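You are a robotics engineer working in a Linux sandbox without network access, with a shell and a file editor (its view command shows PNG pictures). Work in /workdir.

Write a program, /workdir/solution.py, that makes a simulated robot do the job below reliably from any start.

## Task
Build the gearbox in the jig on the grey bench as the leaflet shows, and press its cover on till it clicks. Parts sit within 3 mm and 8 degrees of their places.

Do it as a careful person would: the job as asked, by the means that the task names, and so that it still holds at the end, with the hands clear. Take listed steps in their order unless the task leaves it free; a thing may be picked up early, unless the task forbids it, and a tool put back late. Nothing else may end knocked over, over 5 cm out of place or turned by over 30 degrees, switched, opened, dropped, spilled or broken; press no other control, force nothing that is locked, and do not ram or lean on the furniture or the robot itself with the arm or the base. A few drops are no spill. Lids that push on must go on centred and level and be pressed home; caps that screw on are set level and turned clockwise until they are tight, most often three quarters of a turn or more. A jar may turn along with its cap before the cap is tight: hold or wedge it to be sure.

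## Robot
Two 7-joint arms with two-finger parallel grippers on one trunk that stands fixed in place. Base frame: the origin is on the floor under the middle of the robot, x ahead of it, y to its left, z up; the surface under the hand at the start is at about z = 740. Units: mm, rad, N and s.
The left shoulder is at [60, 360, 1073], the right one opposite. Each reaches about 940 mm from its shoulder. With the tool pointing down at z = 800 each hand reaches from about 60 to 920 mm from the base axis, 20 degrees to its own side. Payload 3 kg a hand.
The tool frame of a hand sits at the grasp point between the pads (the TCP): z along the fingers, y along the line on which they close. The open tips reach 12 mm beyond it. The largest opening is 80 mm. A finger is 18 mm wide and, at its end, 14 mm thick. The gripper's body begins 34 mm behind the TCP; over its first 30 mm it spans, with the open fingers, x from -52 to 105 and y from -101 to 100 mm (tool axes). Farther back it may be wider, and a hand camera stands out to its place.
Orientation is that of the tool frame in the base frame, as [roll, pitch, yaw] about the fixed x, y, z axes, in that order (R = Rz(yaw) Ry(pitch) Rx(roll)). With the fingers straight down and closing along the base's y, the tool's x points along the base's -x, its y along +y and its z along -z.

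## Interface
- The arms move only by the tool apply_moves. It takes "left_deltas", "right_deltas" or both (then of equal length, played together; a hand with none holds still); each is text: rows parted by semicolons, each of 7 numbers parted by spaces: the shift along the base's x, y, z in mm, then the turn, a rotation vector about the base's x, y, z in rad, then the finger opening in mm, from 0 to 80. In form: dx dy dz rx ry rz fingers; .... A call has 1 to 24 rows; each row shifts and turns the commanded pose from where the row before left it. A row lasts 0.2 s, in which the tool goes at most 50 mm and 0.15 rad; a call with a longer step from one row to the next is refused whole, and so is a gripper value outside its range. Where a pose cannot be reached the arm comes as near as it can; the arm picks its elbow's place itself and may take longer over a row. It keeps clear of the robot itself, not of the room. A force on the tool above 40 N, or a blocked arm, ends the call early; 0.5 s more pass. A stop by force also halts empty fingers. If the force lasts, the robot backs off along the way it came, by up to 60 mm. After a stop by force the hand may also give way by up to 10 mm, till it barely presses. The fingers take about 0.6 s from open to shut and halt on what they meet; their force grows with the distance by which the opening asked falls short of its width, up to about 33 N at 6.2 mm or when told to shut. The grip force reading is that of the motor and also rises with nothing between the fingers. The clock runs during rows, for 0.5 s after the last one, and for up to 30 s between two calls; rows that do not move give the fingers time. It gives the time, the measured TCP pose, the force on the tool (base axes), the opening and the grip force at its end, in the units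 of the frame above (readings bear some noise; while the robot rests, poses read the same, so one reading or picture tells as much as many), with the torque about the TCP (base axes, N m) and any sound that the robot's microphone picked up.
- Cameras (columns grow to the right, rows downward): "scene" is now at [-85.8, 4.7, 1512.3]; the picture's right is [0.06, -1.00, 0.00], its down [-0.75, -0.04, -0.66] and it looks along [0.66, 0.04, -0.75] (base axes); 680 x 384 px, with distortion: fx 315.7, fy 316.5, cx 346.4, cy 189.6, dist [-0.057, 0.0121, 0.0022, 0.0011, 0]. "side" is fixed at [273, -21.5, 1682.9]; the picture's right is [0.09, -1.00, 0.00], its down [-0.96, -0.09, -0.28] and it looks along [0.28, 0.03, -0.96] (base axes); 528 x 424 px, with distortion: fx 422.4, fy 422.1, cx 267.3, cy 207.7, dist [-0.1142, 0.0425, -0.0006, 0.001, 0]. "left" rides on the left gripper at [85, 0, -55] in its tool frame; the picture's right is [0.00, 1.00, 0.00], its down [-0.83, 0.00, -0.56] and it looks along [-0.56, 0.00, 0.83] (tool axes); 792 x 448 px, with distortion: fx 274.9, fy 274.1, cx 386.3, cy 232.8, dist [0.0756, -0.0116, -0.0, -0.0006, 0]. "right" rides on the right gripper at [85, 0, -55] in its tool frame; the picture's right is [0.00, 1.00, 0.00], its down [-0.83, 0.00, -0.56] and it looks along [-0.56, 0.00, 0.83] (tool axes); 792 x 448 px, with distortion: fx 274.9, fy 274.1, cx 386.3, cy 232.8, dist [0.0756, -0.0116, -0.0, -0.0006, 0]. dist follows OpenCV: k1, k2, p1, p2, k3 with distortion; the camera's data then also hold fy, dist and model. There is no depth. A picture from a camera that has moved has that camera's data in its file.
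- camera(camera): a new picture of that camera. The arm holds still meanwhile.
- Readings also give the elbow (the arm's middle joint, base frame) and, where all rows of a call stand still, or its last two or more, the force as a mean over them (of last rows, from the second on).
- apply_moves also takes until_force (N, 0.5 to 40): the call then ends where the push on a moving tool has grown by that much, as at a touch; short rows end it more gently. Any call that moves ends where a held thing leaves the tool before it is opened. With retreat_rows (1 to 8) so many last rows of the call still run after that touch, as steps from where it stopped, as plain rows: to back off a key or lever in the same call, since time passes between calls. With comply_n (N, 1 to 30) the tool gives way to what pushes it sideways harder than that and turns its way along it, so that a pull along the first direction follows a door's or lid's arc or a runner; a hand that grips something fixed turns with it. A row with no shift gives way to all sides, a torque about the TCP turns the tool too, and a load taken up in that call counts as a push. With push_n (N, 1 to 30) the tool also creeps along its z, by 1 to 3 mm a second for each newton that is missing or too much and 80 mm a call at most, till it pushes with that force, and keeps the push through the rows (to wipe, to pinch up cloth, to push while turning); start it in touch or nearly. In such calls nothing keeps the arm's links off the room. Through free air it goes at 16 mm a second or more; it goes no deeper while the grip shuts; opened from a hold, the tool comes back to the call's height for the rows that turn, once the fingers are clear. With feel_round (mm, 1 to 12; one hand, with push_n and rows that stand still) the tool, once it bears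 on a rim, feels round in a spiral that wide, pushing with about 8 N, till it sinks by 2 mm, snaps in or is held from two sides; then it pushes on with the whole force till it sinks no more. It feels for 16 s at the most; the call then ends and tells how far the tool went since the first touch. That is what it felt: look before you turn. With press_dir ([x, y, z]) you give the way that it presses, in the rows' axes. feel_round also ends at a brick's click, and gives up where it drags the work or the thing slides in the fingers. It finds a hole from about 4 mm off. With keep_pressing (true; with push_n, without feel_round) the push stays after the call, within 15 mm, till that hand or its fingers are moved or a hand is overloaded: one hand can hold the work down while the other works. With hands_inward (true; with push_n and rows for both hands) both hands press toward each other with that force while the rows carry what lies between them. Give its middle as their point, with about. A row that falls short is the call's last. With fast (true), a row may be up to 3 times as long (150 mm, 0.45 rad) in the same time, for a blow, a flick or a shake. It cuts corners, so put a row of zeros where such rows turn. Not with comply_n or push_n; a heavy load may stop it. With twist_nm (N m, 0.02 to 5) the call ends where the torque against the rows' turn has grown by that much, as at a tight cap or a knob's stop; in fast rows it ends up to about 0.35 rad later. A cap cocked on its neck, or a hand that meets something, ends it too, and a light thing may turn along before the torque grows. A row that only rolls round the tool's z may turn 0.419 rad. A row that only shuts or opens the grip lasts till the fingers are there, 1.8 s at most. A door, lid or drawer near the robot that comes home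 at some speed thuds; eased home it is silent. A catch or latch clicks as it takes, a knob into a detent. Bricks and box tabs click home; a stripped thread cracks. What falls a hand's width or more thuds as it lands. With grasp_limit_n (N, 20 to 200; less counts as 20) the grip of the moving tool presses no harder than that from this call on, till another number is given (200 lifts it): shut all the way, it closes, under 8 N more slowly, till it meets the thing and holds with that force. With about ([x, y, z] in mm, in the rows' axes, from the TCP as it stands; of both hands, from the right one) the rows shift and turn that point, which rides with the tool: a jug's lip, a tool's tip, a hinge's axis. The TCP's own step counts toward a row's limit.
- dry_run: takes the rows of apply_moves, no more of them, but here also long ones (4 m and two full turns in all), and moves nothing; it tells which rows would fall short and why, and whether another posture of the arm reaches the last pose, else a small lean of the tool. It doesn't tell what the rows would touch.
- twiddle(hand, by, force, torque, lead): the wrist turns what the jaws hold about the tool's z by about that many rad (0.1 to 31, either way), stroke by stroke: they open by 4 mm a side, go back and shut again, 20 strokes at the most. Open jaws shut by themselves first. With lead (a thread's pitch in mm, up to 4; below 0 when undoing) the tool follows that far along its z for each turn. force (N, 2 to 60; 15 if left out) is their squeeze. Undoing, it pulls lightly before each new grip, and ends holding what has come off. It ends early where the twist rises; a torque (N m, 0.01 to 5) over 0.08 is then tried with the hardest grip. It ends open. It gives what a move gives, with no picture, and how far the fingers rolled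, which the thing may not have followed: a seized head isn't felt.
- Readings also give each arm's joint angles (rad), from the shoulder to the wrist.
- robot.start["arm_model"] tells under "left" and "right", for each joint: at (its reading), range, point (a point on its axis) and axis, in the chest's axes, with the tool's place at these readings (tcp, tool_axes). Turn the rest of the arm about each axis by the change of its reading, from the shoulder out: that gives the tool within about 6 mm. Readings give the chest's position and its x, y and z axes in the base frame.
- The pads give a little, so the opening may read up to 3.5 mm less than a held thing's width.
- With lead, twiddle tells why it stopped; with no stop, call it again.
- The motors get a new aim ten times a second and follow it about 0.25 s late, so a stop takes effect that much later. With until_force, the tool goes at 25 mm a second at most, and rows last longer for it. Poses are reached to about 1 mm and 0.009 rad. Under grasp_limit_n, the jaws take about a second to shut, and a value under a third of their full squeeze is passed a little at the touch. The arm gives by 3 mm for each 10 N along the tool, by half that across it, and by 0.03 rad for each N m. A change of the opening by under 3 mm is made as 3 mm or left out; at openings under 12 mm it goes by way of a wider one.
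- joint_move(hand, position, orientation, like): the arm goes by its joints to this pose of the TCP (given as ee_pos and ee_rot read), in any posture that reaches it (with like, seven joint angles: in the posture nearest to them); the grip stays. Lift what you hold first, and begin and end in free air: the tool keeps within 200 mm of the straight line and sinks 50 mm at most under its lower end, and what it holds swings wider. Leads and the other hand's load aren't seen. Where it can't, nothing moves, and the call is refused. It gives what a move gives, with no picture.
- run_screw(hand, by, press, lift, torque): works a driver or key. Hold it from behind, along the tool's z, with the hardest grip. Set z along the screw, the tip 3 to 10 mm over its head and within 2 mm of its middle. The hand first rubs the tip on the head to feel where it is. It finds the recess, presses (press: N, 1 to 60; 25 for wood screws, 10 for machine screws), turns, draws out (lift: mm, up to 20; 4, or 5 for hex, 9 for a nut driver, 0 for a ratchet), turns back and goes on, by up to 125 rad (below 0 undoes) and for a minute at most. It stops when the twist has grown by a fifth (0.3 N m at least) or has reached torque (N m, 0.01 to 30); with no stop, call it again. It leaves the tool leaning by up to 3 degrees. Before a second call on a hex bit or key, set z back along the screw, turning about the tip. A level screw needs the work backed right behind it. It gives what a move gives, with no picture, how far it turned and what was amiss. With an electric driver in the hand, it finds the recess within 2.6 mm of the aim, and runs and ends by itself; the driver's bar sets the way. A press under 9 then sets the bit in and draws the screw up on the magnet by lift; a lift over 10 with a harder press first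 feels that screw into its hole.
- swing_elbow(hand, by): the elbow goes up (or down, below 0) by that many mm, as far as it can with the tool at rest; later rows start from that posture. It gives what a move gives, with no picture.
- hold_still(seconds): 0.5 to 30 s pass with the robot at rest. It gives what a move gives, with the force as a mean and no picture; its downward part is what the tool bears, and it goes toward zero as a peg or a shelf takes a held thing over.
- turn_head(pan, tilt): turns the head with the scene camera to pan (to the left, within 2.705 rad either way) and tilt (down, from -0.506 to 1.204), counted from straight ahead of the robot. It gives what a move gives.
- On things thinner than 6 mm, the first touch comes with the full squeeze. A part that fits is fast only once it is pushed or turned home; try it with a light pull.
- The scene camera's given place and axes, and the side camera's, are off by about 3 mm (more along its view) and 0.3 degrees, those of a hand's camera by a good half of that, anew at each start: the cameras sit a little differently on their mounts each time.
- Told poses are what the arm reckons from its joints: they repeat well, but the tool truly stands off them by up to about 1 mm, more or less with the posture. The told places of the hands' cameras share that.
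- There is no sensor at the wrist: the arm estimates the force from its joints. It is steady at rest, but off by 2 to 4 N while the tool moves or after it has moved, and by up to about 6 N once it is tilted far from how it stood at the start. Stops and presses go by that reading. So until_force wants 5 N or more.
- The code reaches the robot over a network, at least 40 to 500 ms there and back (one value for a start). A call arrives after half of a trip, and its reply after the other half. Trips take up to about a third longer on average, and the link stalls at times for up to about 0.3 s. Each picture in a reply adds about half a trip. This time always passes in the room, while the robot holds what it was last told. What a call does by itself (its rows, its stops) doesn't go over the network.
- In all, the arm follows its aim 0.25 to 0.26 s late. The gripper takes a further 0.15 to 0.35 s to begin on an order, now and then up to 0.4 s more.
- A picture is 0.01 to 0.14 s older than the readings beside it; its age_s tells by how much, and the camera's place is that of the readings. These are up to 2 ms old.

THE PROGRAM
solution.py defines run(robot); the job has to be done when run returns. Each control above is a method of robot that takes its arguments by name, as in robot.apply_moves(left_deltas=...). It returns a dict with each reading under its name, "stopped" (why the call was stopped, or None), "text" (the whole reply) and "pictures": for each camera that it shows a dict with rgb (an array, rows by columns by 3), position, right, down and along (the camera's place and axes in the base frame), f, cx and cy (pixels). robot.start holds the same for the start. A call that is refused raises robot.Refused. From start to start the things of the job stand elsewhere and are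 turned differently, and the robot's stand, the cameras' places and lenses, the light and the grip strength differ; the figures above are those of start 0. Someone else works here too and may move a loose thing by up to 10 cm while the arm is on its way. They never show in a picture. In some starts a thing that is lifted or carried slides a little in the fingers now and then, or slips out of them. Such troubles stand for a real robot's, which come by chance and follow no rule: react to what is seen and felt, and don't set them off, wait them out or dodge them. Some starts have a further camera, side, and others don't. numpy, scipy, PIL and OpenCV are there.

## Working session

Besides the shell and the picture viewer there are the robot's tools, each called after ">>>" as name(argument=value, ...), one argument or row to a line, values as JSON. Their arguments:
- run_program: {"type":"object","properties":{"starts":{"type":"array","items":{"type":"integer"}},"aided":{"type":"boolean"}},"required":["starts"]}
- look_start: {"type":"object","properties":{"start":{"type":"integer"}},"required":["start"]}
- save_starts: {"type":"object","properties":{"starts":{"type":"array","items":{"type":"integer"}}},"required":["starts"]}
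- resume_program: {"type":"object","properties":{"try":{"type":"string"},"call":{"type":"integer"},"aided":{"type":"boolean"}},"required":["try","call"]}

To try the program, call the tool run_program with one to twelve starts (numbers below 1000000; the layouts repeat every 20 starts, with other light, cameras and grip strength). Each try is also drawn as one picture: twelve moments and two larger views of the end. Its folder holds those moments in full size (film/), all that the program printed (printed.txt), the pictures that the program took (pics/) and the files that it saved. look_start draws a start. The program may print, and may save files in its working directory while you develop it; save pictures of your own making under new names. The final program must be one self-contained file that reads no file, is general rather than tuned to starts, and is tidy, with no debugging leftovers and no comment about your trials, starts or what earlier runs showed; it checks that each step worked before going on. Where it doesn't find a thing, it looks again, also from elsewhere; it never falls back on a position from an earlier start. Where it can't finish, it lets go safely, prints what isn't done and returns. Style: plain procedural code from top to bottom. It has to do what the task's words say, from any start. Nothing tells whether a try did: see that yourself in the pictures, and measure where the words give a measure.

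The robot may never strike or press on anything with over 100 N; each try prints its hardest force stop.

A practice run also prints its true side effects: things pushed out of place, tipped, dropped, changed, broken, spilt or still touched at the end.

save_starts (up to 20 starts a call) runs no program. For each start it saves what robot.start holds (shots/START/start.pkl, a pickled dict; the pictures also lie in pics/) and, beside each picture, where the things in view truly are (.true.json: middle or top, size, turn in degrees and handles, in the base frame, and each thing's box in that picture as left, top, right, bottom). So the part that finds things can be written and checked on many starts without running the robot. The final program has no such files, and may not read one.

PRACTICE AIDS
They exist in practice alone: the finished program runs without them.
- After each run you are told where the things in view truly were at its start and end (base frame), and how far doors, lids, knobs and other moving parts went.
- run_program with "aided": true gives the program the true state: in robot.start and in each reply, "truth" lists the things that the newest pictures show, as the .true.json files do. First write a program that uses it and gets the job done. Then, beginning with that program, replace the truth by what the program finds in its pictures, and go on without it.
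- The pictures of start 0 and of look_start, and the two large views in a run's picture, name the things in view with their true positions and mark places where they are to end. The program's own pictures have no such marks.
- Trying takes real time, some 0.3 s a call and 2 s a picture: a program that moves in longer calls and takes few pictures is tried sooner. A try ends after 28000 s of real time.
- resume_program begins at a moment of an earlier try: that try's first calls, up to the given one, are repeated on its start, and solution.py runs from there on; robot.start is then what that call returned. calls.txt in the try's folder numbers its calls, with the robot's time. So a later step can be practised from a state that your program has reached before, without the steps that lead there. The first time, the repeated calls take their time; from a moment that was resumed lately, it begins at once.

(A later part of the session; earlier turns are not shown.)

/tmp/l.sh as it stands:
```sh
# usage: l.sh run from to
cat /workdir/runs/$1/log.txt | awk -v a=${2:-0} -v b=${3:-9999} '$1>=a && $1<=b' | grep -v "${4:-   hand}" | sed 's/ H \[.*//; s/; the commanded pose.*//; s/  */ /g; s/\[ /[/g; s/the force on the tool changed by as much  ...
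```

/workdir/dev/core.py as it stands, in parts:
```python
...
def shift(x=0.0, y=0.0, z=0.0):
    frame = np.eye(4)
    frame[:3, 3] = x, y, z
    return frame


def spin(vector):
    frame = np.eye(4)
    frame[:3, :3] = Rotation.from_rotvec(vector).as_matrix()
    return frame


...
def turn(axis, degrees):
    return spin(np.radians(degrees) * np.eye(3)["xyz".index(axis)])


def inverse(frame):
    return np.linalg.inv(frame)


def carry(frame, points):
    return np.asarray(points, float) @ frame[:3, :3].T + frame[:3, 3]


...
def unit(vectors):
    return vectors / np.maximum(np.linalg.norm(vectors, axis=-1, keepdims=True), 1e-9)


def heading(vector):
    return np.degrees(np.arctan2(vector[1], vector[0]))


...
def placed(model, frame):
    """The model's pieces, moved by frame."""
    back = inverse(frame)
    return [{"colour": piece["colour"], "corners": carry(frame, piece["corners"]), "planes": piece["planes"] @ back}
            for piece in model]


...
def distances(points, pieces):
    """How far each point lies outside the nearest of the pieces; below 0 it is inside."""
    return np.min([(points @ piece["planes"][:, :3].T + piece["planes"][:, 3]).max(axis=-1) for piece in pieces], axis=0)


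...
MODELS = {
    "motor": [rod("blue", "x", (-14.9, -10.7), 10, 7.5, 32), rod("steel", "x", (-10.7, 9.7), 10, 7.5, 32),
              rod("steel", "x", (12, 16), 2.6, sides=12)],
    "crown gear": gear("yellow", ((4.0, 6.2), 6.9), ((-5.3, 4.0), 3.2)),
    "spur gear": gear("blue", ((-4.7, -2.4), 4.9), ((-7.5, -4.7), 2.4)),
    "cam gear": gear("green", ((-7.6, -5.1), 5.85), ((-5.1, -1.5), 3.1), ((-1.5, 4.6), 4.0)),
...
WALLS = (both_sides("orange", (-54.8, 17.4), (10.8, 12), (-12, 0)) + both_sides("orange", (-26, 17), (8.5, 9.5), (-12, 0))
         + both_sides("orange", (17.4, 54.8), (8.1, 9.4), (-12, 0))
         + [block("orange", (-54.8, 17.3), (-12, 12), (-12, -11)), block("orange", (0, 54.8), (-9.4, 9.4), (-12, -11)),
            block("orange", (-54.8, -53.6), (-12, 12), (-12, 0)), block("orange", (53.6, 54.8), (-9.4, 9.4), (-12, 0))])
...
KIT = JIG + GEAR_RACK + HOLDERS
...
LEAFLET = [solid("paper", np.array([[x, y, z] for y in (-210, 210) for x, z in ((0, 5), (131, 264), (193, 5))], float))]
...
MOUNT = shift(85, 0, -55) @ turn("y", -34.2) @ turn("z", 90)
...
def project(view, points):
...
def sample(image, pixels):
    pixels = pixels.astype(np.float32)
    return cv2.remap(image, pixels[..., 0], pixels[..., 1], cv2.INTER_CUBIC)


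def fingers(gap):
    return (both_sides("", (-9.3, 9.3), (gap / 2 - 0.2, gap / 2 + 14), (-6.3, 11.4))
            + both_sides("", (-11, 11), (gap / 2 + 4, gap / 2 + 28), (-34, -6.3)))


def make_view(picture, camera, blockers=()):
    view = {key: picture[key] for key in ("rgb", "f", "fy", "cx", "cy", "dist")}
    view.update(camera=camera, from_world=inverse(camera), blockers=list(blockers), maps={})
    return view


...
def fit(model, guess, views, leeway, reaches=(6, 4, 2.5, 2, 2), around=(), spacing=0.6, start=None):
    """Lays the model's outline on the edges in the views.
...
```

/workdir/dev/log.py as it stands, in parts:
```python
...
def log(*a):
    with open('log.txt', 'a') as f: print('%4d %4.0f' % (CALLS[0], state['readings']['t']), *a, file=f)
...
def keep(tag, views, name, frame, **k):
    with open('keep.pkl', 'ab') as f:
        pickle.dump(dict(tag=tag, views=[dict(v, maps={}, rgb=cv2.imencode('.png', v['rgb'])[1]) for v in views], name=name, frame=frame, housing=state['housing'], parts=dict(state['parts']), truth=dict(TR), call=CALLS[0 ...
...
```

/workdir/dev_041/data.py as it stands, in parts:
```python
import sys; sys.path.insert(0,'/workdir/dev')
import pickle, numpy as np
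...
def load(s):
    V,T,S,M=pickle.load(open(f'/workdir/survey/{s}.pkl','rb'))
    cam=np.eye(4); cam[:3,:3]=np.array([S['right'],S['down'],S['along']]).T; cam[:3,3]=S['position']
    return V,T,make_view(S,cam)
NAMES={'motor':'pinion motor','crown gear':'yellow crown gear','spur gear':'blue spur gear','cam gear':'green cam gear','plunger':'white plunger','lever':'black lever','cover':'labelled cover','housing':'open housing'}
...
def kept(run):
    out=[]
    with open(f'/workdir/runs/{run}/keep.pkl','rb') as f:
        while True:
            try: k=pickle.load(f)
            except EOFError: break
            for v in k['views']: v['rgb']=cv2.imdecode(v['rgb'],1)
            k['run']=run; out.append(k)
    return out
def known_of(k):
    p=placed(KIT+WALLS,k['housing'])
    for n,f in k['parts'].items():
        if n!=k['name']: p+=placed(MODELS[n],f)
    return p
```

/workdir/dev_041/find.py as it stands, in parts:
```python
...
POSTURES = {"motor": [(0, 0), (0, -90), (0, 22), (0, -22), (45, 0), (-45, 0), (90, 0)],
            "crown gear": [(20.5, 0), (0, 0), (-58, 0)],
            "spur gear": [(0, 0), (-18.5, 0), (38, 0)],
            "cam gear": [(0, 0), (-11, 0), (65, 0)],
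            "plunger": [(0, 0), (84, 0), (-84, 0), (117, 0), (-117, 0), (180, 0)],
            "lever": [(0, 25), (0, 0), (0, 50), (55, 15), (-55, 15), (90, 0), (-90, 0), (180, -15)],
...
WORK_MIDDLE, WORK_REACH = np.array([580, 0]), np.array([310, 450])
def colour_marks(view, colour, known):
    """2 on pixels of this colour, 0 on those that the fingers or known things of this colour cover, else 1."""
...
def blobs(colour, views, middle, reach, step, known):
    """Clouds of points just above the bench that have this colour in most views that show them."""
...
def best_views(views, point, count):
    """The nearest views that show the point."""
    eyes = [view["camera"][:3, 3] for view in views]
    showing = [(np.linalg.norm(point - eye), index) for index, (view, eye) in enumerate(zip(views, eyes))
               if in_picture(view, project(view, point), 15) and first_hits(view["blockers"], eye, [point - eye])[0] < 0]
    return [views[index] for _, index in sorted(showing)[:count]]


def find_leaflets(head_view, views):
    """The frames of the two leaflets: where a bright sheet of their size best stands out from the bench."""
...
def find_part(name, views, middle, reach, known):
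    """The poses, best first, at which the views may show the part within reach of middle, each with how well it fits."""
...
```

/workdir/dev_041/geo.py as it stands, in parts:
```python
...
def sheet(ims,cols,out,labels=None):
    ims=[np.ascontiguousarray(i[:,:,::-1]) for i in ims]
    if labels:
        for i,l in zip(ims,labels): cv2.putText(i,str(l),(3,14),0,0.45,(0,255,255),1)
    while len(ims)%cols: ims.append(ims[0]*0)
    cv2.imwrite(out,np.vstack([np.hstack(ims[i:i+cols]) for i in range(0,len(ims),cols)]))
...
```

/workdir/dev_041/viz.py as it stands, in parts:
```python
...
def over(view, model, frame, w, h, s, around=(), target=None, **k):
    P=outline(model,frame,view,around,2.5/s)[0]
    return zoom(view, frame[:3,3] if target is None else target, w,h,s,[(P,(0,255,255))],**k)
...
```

>>> resume_program(
  try="055_start78",
  call=277,
  aided=true,
)

```text
start 78: the program ran to its end; ended at 460 s after 1 calls; force stops 0; side effects: gb cam is still touched; picture: runs/057_start78/film.png
truly, at the start (base frame, mm): pinion motor middle [737.0, 244.0, 748.0], turned -75.0 degrees; yellow crown gear middle [780.0, 38.0, 745.0], turned -33.0 degrees; blue spur gear middle [625.0, 197.0, 760.0], turned -90.0 degrees; green cam gear middle [625.0, 113.0, 760.0], turned -90.0 degrees; white plunger middle [625.0, -160.0, 757.0], turned 90.0 degrees; black lever middle [605.0, -54.0, 747.0], turned 104.0 degrees; labelled cover middle [792.0, -155.0, 744.0], turned -95.0 degrees; pond disc middle [650.0, -405.0, 754.0], turned -90.0 degrees; orange fish middle [780.0, -360.0, 759.0], turned -140.0 degrees; orange fish middle [780.0, -404.0, 759.0], turned -90.0 degrees; open housing middle [665.0, -20.0, 754.0], turned -90.0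 degrees; orange fish middle [780.0, -448.0, 759.0], turned -40.0 degrees; purple fish middle [780.0, -492.0, 759.0], turned -115.0 degrees; purple fish middle [780.0, -536.0, 759.0], turned -65.0 degrees; gearbox leaflet middle [931.0, 81.0, 873.0], turned -90.0 degrees
truly, at the end (base frame, mm): pinion motor middle [665.0, 17.0, 757.0], turned -88.0 degrees; yellow crown gear middle [665.0, -3.0, 758.0], turned -90.0 degrees; blue spur gear middle [665.0, -11.0, 758.0], turned -90.0 degrees; green cam gear middle [664.0, -20.0, 765.0], turned -89.0 degrees; white plunger middle [625.0, -160.0, 757.0], turned 90.0 degrees; black lever middle [605.0, -54.0, 747.0], turned 104.0 degrees; labelled cover middle [792.0, -155.0, 744.0], turned -95.0 degrees; open housing middle [665.0, -20.0, 754.0], turned -90.0 degrees; gearbox leaflet middle [931.0, 81.0, 873.0], turned -90.0 degrees; orange fish middle [780.0, -360.0, 759.0], turned -140.0 degrees; pond disc middle [650.0, -405.0, 754.0], turned -90.0 degrees; game motor middle [616.0, -781.0, 748.0], turned -4.0 degrees; game tub middle [665.0, -619.0, 755.0], turned -90.0 degrees; orange fish middle [780.0, -404.0, 759.0], turned -90.0 degrees; orange fish middle [780.0, -448.0, 759.0], turned -40.0 degrees
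t: 458.0
left_ee_pos: [661.9, -21.5, 778.0]
left_ee_rot: [3.142, 0.002, 1.581]
left_wrist_force: [0.1, 0.1, 1.3]
left_moment: [-0.05, -0.01, -0.11]
left_finger_gap: 11.5
left_finger_force: 14.4
left_joint angles: [0.494, 0.902, 0.086, 1.475, -0.094, 0.766, -0.944]
left_elbow: [320.1, 211.9, 1204.1]
right_ee_pos: [330.2, -600.7, 949.2]
right_ee_rot: [3.14, 0.002, 3.14]
right_wrist_force: [-0.7, 1.2, 1.4]
right_moment:
[ 0.3 -0.8  2.6  0.2 -0.4  0.1]
```

```bash
cd /workdir; cat > /tmp/g.py <<'E'
import sys,glob; sys.path.insert(0,'/workdir/dev')
from data import *
import time
exec(open('/workdir/dev/find.py').read())
np.set_printoptions(precision=1,suppress=True,linewidth=200)
out=[]
for f in sorted(glob.glob('/workdir/runs/*/log.txt')):
    run=f.split('/')[-2]
    calls=[int(l.split()[0]) for l in open(f) if 'look plunger' in l and ' at [' in l and float(l.split(' at [')[1].split(']')[0].split()[2])<753]
    if not calls or not glob.glob(f.replace('log.txt','keep.pkl')): continue
    for k in kept(run):
        if k['call'] in calls and k['tag']=='look' and k['name']=='plunger':
            t=k['truth'].get(NAMES['plunger'])
            if t and np.linalg.norm(np.array(t['centre'])-k['frame'][:3,3])<6: out.append(k)
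print(len(out),[(k['run'],k['call']) for k in out])
pickle.dump(out,open('/tmp/plunger.pkl','wb'))
ims=[];lab=[]
for k in out[:16]:
    for v in k['views']:
        ims.append(over(v,MODELS['plunger'],k['frame'],42,22,300/42,around=known_of(k),right=k['frame'][:3,0])); t=k['truth'][NAMES['plunger']]; lab.append(f"{k['run'][-2:]} {k['call']} y{t['yaw']:.0f}/{heading(k['frame'][:3,0]):.0f} t{t['tilt']}/{np.degrees(np.arctan2(k['frame'][2,1],k['frame'][2,2])):.0f}")
sheet(ims,6,labels=lab)
E
OMP_NUM_THREADS=1 python /tmp/g.py
```

```text
48 [('029_start44', 367), ('029_start44', 374), ('029_start44', 400), ('029_start44', 437), ('029_start44', 444), ('029_start44', 469), ('029_start44', 476), ('029_start44', 502), ('029_start44', 531), ('029_start44', 538), ('029_start44', 551), ('029_start44', 578), ('029_start44', 611), ('029_start44', 618), ('029_start44', 649), ('029_start44', 729), ('029_start44', 739), ('029_start44', 764), ('029_start44', 799), ('029_start44', 806), ('031_start42', 465), ('031_start42', 500), ('031_start42', 525), ('031_start42', 569), ('031_start42', 594), ('031_start45', 355), ('031_start45', 362), ('031_start45', 407), ('031_start45', 421), ('031_start45', 453), ('031_start45', 480), ('031_start50', 282), ('031_start50', 302), ('031_start50', 327), ('031_start50', 354), ('031_start51', 269), ('036_start59', 358), ('040_start40', 306), ('040_start40', 313), ('040_start40', 344), ('040_start40', 377), ('055_start76', 416), ('055_start76', 425), ('055_start76', 456), ('055_start76', 487), ('055_start76', 516), ('055_start76', 548), ('055_start76', 580)]
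```

View /tmp/a.png

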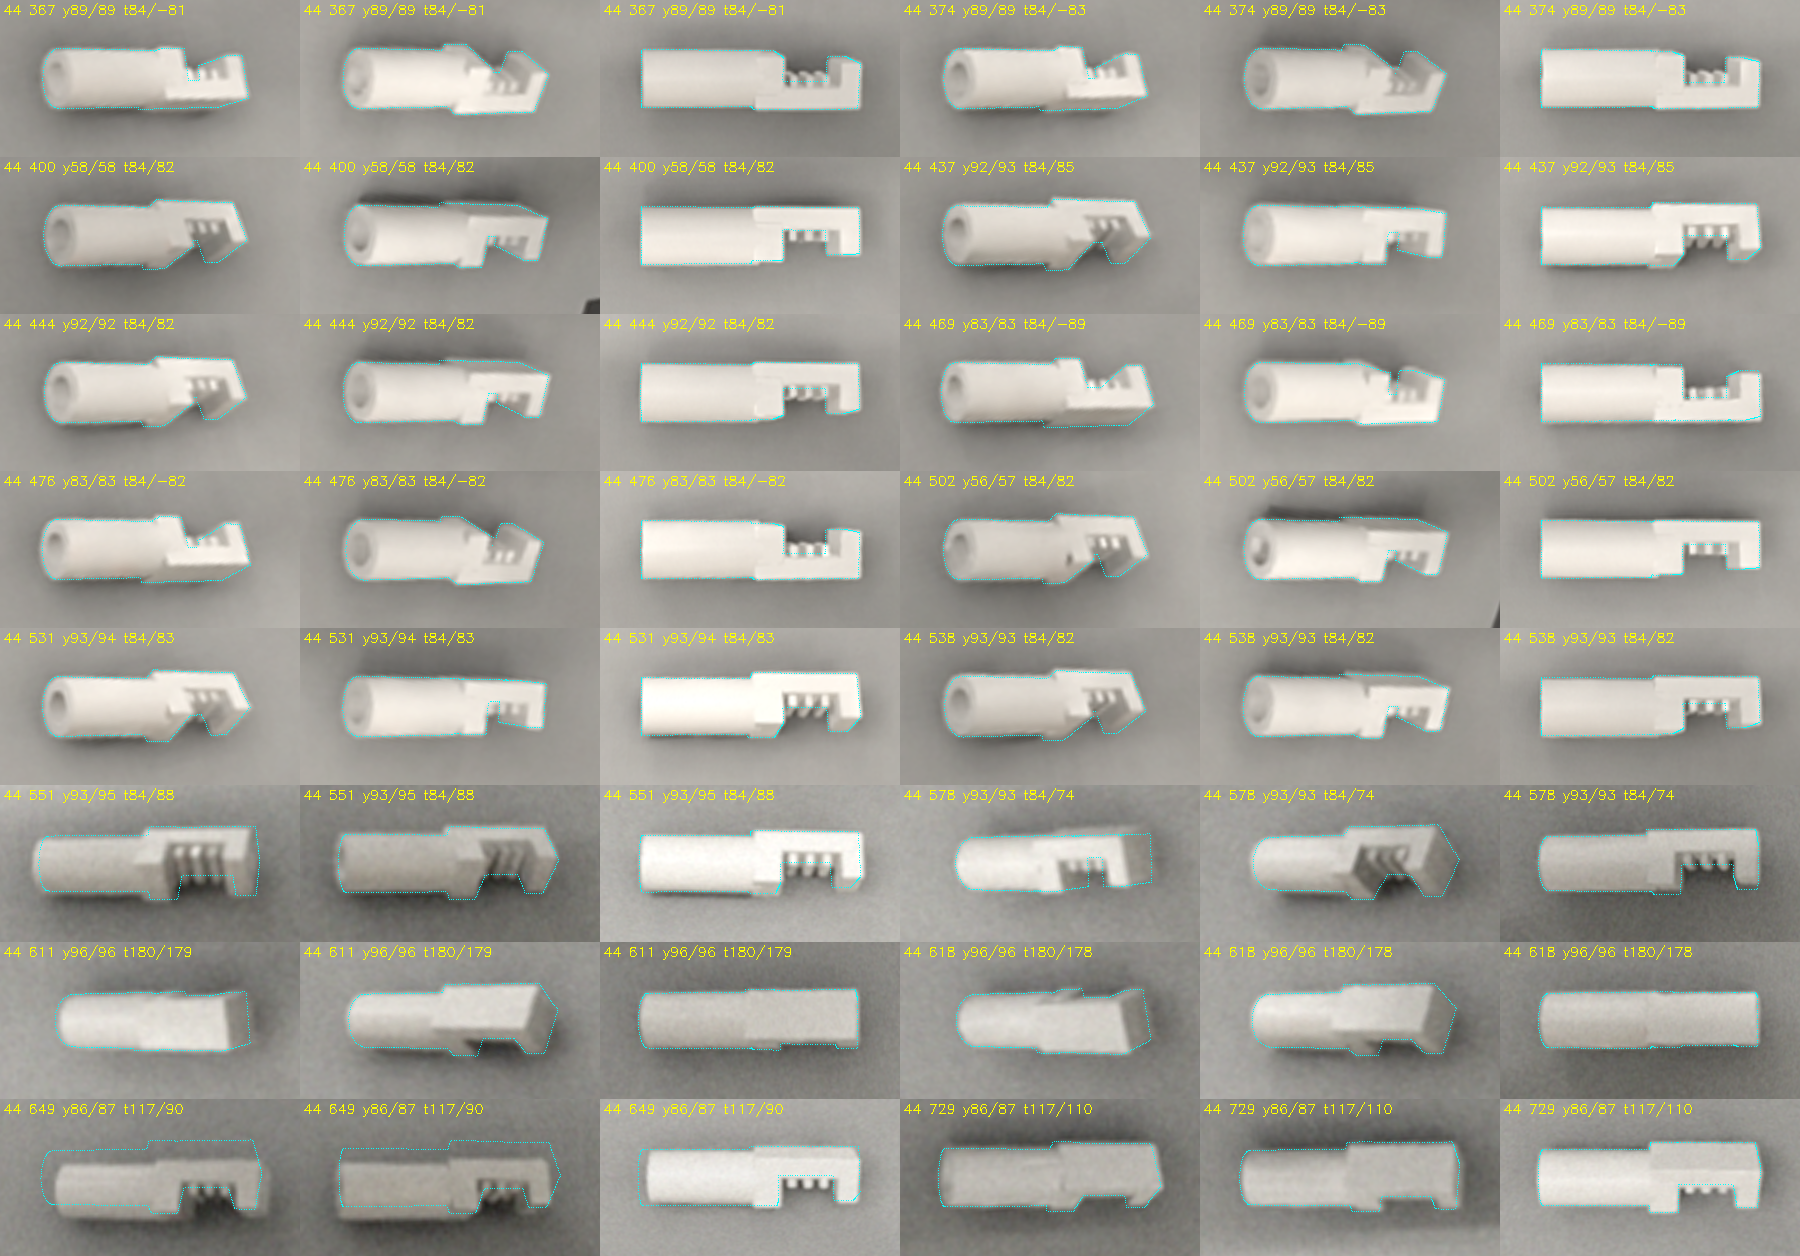

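```bash
cd /workdir; cat > /tmp/g2.py <<'E'
import sys,glob; sys.path.insert(0,'/workdir/dev')
from data import *
import time
exec(open('/workdir/dev/find.py').read())
np.set_printoptions(precision=2,suppress=True,linewidth=200)
K=pickle.load(open('/tmp/plunger.pkl','rb'))
R=[]
for k in K:
    F=k['frame']; around=known_of(k); views=k['views']
    level = F @ spin([-np.arctan2(F[2, 1], F[2, 2]), 0, 0])
    res=[fit(MODELS['plunger'], level @ turn('z',yaw) @ turn("x", roll), views, (2, 2, 2, 0.02, 4, 4), (3, 2), around, 0.4) for yaw in (0,180) for roll,_ in POSTURES['plunger']]
    R.append(res)
pickle.dump(R,open('/tmp/plunger_r.pkl','wb'))
E
OMP_NUM_THREADS=1 python /tmp/g2.py; cat > /tmp/g3.py <<'E'
import sys,glob; sys.path.insert(0,'/workdir/dev')
from data import *
np.set_printoptions(precision=2,suppress=True,linewidth=200)
K=pickle.load(open('/tmp/plunger.pkl','rb')); R=pickle.load(open('/tmp/plunger_r.pkl','rb'))
def hits(pieces, origin, rays):
    nearest, normals = np.full(len(rays), np.inf), np.zeros((len(rays), 3))
    for piece in pieces:
        planes = piece["planes"]
        slope = rays @ planes[:, :3].T
        reach = -(planes[:, :3] @ origin + planes[:, 3]) / np.where(np.abs(slope) < 1e-12, 1e-12, slope)
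        entries = np.where(slope < 0, reach, -np.inf)
        enter = entries.max(axis=1)
        hit = (enter < np.where(slope >= 0, reach, np.inf).min(axis=1)) & (enter > 0) & (enter < nearest)
        nearest[hit], normals[hit] = enter[hit], planes[entries.argmax(axis=1)[hit], :3]
    return normals
def shading(model, frame, views, base):
    tot=[]
    for v in views:
        eye=v['camera'][:3,3]; s=unit(base[:3,3]-eye); a=base[:3,0]; b=unit(np.cross(s,a))
        u,w=np.meshgrid(np.arange(-18,18.1,.4),np.arange(-6,6.1,.4))
        P=base[:3,3]+u[...,None]*a+w[...,None]*b
        rgb=sample(v['rgb'].astype(np.float32),project(v,P)).reshape(-1,3)
        n=hits(placed(model,frame),eye,P.reshape(-1,3)-eye); ins=n.any(axis=1)[:,None]
        X=np.c_[ins,n,np.maximum(n[:,2:],0),~ins,~ins*w.reshape(-1,1),~ins*u.reshape(-1,1)]
        y=np.log(rgb.mean(axis=1)+1); r=y-X@np.linalg.lstsq(X,y,rcond=None)[0]
        c=(rgb[:,0]-rgb[:,2])/(rgb.sum(1)+1); rc=c-X@np.linalg.lstsq(X,c,rcond=None)[0]
        tot.append((r.std()/y.std(), rc.std()/c.std()))
    return np.mean(tot,axis=0)
bad=np.zeros(4,int)
for k,res in zip(K,R):
    t=k['truth'][NAMES['plunger']]
    ok=np.array([abs((heading(F[:3,0])-t['yaw']+180)%360-180)<20 and abs(np.degrees(np.arccos(F[2,2]))-t['tilt'])<15 for F,_ in res])
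    if not ok.any(): print(k['run'],k['call'],'no hyp',t['tilt']); continue
    sh=np.array([s for _,s in res]); sd=np.array([shading(MODELS['plunger'],F,k['views'],k['frame']) for F,_ in res])
    sc=[sh,-sd[:,0],-sd[:,1],sh-sd[:,0]]
    m=np.array([s[ok].max()-s[~ok].max() for s in sc]); bad+=m<0
    if m.min()<0.03: print(k['run'],k['call'],t['tilt'],'%.2f'%sh[ok].max(),m)
print(bad)
E
OMP_NUM_THREADS=1 python /tmp/g3.py
```

```text
029_start44 367 84 0.93 [ 0.06  0.17 -0.01  0.23]
029_start44 374 84 0.94 [ 0.06  0.17 -0.    0.23]
029_start44 400 84 0.94 [ 0.08  0.14 -0.01  0.22]
029_start44 437 84 0.96 [0.11 0.13 0.01 0.26]
029_start44 444 84 0.92 [0.06 0.16 0.01 0.25]
029_start44 469 84 0.95 [0.08 0.14 0.02 0.22]
029_start44 476 84 0.95 [ 0.07  0.15 -0.    0.23]
029_start44 502 84 0.94 [ 0.08  0.12 -0.01  0.21]
029_start44 538 84 0.92 [0.12 0.16 0.   0.29]
029_start44 551 84 0.80 [0.04 0.03 0.02 0.13]
029_start44 611 180 0.90 [0.1  0.1  0.02 0.3 ]
029_start44 618 180 0.92 [0.11 0.12 0.02 0.28]
029_start44 649 117 0.84 [0.14 0.09 0.03 0.24]
029_start44 729 117 0.96 [0.21 0.13 0.02 0.33]
029_start44 739 117 0.85 [0.09 0.09 0.02 0.17]
029_start44 764 84 0.94 [ 0.05  0.1  -0.01  0.15]
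031_start42 525 0 0.97 [0.1  0.09 0.02 0.2 ]
031_start45 355 180 0.95 [0.07 0.13 0.01 0.21]
031_start45 362 180 0.98 [0.11 0.1  0.   0.21]
031_start45 407 180 0.97 [0.06 0.12 0.01 0.18]
031_start45 421 180 0.94 [0.06 0.11 0.01 0.18]
031_start45 480 117 0.97 [0.29 0.2  0.02 0.5 ]
031_start50 354 0 0.99 [0.11 0.09 0.01 0.2 ]
036_start59 358 0 0.94 [0.09 0.1  0.02 0.2 ]
040_start40 306 84 0.96 [0.05 0.07 0.02 0.12]
040_start40 313 84 0.96 [0.04 0.07 0.01 0.16]
040_start40 344 0 0.94 [0.07 0.07 0.01 0.15]
055_start76 416 0 0.95 [0.07 0.06 0.01 0.13]
055_start76 425 0 0.91 [0.07 0.08 0.   0.16]
055_start76 516 84 0.92 [0.02 0.04 0.07 0.13]
055_start76 580 84 0.91 [0.03 0.02 0.07 0.14]
[0 0 6 0]
```

```bash
cd /workdir; ls runs/055_start82/pics | head -24 | tr '\n' ' '; cat runs/055_start82/pics/$(ls runs/055_start82/pics | grep json | sed -n 8p); ls runs/055_start82/pics | wc -l; grep -h "ready \['" runs/0[345]*/log.txt -l | tr '\n' ' '; cat dev/viz.py
```

```text
000_left.json 000_left.png 000_right.json 000_right.png 000_scene.json 000_scene.png 000_side.json 000_side.png 006_left.json 006_left.png 008_left.json 008_left.png 013_right.json 013_right.png 016_right.json 016_right.png 019_scene.json 019_scene.png 022_left.json 022_left.png 025_left.json 025_left.png 027_left.json 027_left.png {"position": [314.0, -419.3, 905.4], "right": [0.0021, 1.0, -0.0002], "down": [0.8276, -0.0017, 0.5613], "along": [0.5613, -0.0013, -0.8276], "f": 274.9, "cx": 386.3, "cy": 232.8, "fy": 274.1, "dist": [0.0756, -0.0116, -0.0, -0.0006, 0], "model": "radial", "age_s": 0.098}202
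runs/036_start58/log.txt runs/040_start45/log.txt runs/042_start63/log.txt runs/042_start69/log.txt runs/055_start76/log.txt runs/055_start82/log.txt import sys; sys.path.insert(0,'/workdir/dev')
import numpy as np, cv2
import core
from core import *
np.set_printoptions(precision=2, suppress=True, linewidth=170)
def zoom(view, target, w, h, s, marks=(), gamma=.75, right=None):
    """Virtual view centred on target with s px/mm; marks = list of (points, rgb)."""
    t=np.asarray(target,float); eye=view['camera'][:3,3]; d=t-eye; n=unit(d)
    r=unit(np.cross(n,[0,0,1.])) if right is None else unit(np.asarray(right,float)-n*(n@np.asarray(right,float)))
    dn=np.cross(n,r)
    U,V=np.meshgrid((np.arange(int(w*s))+.5)/s-w/2,(np.arange(int(h*s))+.5)/s-h/2)
    im=sample(view['rgb'],project(view,t+U[...,None]*r+V[...,None]*dn))
    im=(255*(im/255.)**gamma).astype(np.uint8)
    for P,c in marks:
        if len(P)==0: continue
        Q=np.asarray(P)-eye; Q=Q*(d@d)/(Q@d)[:,None]-d
        for a,b in zip((Q@r+w/2)*s-.5,(Q@dn+h/2)*s-.5):
            if 0<=a<im.shape[1]-1 and 0<=b<im.shape[0]-1: im[int(round(b)),int(round(a))]=c
    return im
def over(view, model, frame, w, h, s, around=(), target=None, **k):
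    P=outline(model,frame,view,around,2.5/s)[0]
    return zoom(view, frame[:3,3] if target is None else target, w,h,s,[(P,(0,255,255))],**k)
def flat(view, frame, w, h, s, gamma=.75):
    U,V=np.meshgrid((np.arange(int(w*s))+.5)/s-w/2,h/2-(np.arange(int(h*s))+.5)/s)
    im=sample(view['rgb'],project(view,carry(frame,np.stack([U,V,0*U],-1))))
    return (255*(im/255.)**gamma).astype(np.uint8)
def sheet(ims,cols,out='/tmp/a.png',labels=None):
    H=max(i.shape[0] for i in ims); W=max(i.shape[1] for i in ims)
    ims=[np.ascontiguousarray(np.pad(i,((0,H-i.shape[0]),(0,W-i.shape[1]),(0,0)))[:,:,::-1]) for i in ims]
    if labels:
        for i,l in zip(ims,labels): cv2.putText(i,str(l),(3,14),0,0.45,(0,255,255),1)
    while len(ims)%cols: ims.append(ims[0]*0)
    cv2.imwrite(out,np.vstack([np.hstack(ims[i:i+cols]) for i in range(0,len(ims),cols)]))
```

```bash
cd /workdir; cat > /tmp/sv.py <<'E'
import sys,glob,json; sys.path.insert(0,'/workdir/dev')
from data import *
def survey_of(run):
    fs=sorted(glob.glob(f'/workdir/runs/{run}/pics/*.json')); fs=[f for f in fs if not f.split('/')[-1].startswith('000') and 'true' not in f]
    i=[n for n,f in enumerate(fs) if 'scene' in f][0]
    V=[]
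    for f in fs[i:i+11]:
        j=json.load(open(f)); j['rgb']=cv2.imread(f[:-4]+'png')[...,::-1].copy()
        cam=np.eye(4); cam[:3,:3]=Rotation.from_matrix(np.array([j['right'],j['down'],j['along']]).T).as_matrix(); cam[:3,3]=j['position']
        V.append(make_view(j,cam,() if 'scene' in f else placed(fingers(80),cam@inverse(MOUNT))))
    with open(f'/workdir/runs/{run}/keep.pkl','rb') as f: k=pickle.load(f)
    return V[0],V[1:],k
E
cat > /tmp/g4.py <<'E'
from sv import *
exec(open('/workdir/dev/find.py').read())
np.set_printoptions(precision=0,suppress=True,linewidth=200)
def fill(model,F,views):
    P=np.vstack([np.linspace(p['corners'].mean(0),p['corners'],5)[1:4].reshape(-1,3) for p in model if p['colour']==model[0]['colour']])
    out=[]
    for v in best_views(views,F[:3,3],3):
        m=colour_marks(v,model[0]['colour'],[]); px=project(v,carry(F,P)).astype(np.float32)
        out.append(np.mean(cv2.remap(m,px[None],None,cv2.INTER_NEAREST)==2))
    return np.mean(out)
for run in sys.argv[1:]:
    S,V,k=survey_of(run); T=k['truth']
    known=placed(KIT+WALLS,k['housing'])
    L=[p for f in find_leaflets(S,V) for p in placed(LEAFLET,f@shift(-3))]
    t=T.get(NAMES['lever'])
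    print(run,t and t['centre'],*['\n   %s %.2f fill %.2f leaf %.0f'%(middle_of if 0 else F[:3,3],s,fill(MODELS['lever'],F,V),distances(F[:3,3],L)) for F,s in find_part('lever',V,WORK_MIDDLE,WORK_REACH,known)[:4] if s>.3])
E
cd /tmp; OMP_NUM_THREADS=1 python /tmp/g4.py 036_start58 040_start45 042_start63 042_start69 055_start76 055_start82; for r in 036_start58 042_start63 042_start69; do grep "ready" /workdir/runs/$r/log.txt; done
```

```text
036_start58 [605.0, -54.0, 747.0] 
   [604. -57. 754.] 0.67 fill 0.86 leaf 214 
   [ 617. -430.  746.] 0.43 fill 0.27 leaf 210 
   [ 604. -381.  758.] 0.42 fill 0.45 leaf 225
040_start45 [575.0, 44.0, 746.0] 
   [740. -88. 747.] 0.68 fill 0.26 leaf 2 
   [ 728. -204.  751.] 0.66 fill 0.18 leaf 7 
   [579.  48. 743.] 0.51 fill 0.89 leaf 152 
   [ 596. -362.  756.] 0.42 fill 0.47 leaf 149
042_start63 [700.0, -257.0, 748.0] 
   [ 700. -255.  748.] 0.80 fill 0.58 leaf 139 
   [ 750. -291.  754.] 0.66 fill 0.10 leaf 94 
   [ 756. -303.  748.] 0.64 fill 0.10 leaf 86
042_start69 [498.0, 99.0, 747.0] 
   [499. 102. 747.] 0.96 fill 0.68 leaf 263 
   [ 639. -338.  744.] 0.48 fill 0.53 leaf 141 
   [ 629. -377.  753.] 0.46 fill 0.45 leaf 155 
   [ 592. -398.  754.] 0.43 fill 0.41 leaf 189
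055_start76 [792.0, 82.0, 747.0]
055_start82 [524.0, -109.0, 747.0] 
   [ 522. -104.  750.] 0.94 fill 0.94 leaf 258 
   [ 613. -338.  747.] 0.46 fill 0.53 leaf 140 
   [ 604. -373.  757.] 0.42 fill 0.34 leaf 167
  39   53 ready ['cover'] 5
  39   53 ready ['lever'] 3
  39   55 ready ['cover'] 4
```

```bash
cd /tmp; head -5 /workdir/runs/055_start82/log.txt | cut -c1-200; sh /tmp/l.sh 055_start82 405 420; cat > /tmp/g5.py <<'E'
from sv import *
exec(open('/workdir/dev/find.py').read())
np.set_printoptions(precision=0,suppress=True,linewidth=200)
for run in sys.argv[1:]:
    S,V,k=survey_of(run); T=k['truth']
    print(run,[(n,k['parts'][n][:3,3] if n in k['parts'] else None,T[NAMES[n]]['centre']) for n in ('lever','cover')])
    known=placed(KIT+WALLS,k['housing'])
    print('  cover',[(F[:3,3],round(s,2)) for F,s in find_part('cover',V,WORK_MIDDLE,WORK_REACH,known)], [(c.mean(0),np.ptp(c,axis=0)) for c in blobs('orange',V,WORK_MIDDLE,WORK_REACH,2,known) if len(c)>300])
    c=np.array(T[NAMES['lever']]['centre'])
    print('  lever blobs',[(b.mean(0),np.ptp(b,axis=0),len(b)) for b in blobs('black',V,WORK_MIDDLE,WORK_REACH,2,known) if np.min(np.linalg.norm(b-c,axis=1))<15])
E
OMP_NUM_THREADS=1 python /tmp/g5.py 055_start82 055_start76 042_start63 042_start69 036_start58
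```

```text
   7   11 .. calibrate ['left'] 0.90214574
  13   19 .. calibrate ['right'] 0.9270753
  39   52 leaflet [array([  -1.7, -207.8,    5.7,  212.1]), array([ 179.3, -731.6,   82.1, -323. ])]
  39   52 ready ['lever', 'cover'] 4
  57  112 look motor left ['0.56', '0.50'] at [585.3 300.3 747.8] moved [-0.1  0.7 -0.6 -0.  -0.4 -2.8] T[-0.3  0.1  0.2] y87 t0 H [665.   29.9 760.5]
 408 586 look plunger right ['0.93'] SEAT [-0. -0.1 0.4 -0.1 -0.4 -0.5] T[-0.6 0.8 -1.4] y90 t0
 418 606 look lever left ['0.61', '0.68'] at [823.6 -45.3 746.4]  T[-300. -68.8 0. ] y-74 t25
 418 606 NO PLAN lever
 418 606 .. nudge ['lever'] False
 420 623 end 1319
055_start82 [('lever', array([830.,  17., 751.]), [524.0, -109.0, 747.0]), ('cover', array([ 675., -182.,  747.]), [682.0, -182.0, 744.0])]
  cover [(array([ 681., -181.,  743.]), np.float64(1.0)), (array([865.,  28., 755.]), np.float64(0.26))] [(array([ 674., -180.,  752.]), array([ 52., 114.,  21.])), (array([ 790., -399.,  754.]), array([60., 24., 21.])), (array([ 792., -354.,  753.]), array([62., 24., 21.])), (array([ 784., -312.,  755.]), array([46., 26., 21.])), (array([873.,  25., 758.]), array([54., 74., 21.])), (array([875., -64., 757.]), array([38., 26., 18.]))]
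  lever blobs [(array([ 523., -109.,  751.]), array([10., 28., 21.]), 229)]
055_start76 [('lever', None, [792.0, 82.0, 747.0]), ('cover', array([778., -63., 741.]), [777.0, -62.0, 744.0])]
  cover [(array([775., -61., 742.]), np.float64(0.97))] [(array([765., -62., 752.]), array([ 60., 110.,  21.]))]
  lever blobs [(array([791.,  84., 747.]), array([40., 20., 21.]), 339)]
042_start63 [('lever', array([ 739., -318.,  767.]), [700.0, -257.0, 748.0]), ('cover', array([ 775., -323.,  753.]), [775.0, -324.0, 754.0])]
  cover [(array([ 775., -326.,  746.]), np.float64(1.0)), (array([879., -54., 765.]), np.float64(0.43)), (array([884.,  11., 756.]), np.float64(0.24))] [(array([ 770., -323.,  752.]), array([ 66., 118.,  21.])), (array([881.,  12., 760.]), array([24., 44., 12.]))]
  lever blobs [(array([ 695., -256.,  749.]), array([36., 28., 21.]), 377)]
042_start69 [('lever', array([501., 103., 750.]), [498.0, 99.0, 747.0]), ('cover', array([718., -37., 744.]), [720.0, -37.0, 744.0])]
  cover [(array([717., -38., 740.]), np.float64(0.97)), (array([880., -41., 758.]), np.float64(0.61)), (array([ 740., -359.,  756.]), np.float64(0.19)), (array([ 727., -302.,  745.]), np.float64(0.13))] [(array([708., -35., 751.]), array([ 58., 112.,  21.])), (array([ 736., -400.,  753.]), array([62., 34., 21.])), (array([ 732., -356.,  754.]), array([44., 34., 21.])), (array([ 731., -312.,  754.]), array([32., 24., 21.])), (array([831., -10., 753.]), array([64., 60., 21.])), (array([881., -40., 759.]), array([22., 70., 21.]))]
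  lever blobs [(array([497.,  98., 747.]), array([10., 24., 15.]), 120)]
036_start58 [('lever', array([608., -59., 747.]), [605.0, -54.0, 747.0]), ('cover', None, [792.0, -155.0, 744.0])]
  cover [(array([ 794., -154.,  742.]), np.float64(1.0)), (array([879.,   1., 754.]), np.float64(0.37)), (array([ 797., -360.,  768.]), np.float64(0.23))] [(array([ 787., -150.,  751.]), array([ 70., 112.,  21.])), (array([ 792., -405.,  754.]), array([62., 22., 21.])), (array([ 790., -360.,  755.]), array([52., 22., 21.])), (array([879.,   5., 760.]), array([ 28., 142.,  12.]))]
  lever blobs [(array([601., -52., 751.]), array([18., 26., 21.]), 297)]
```

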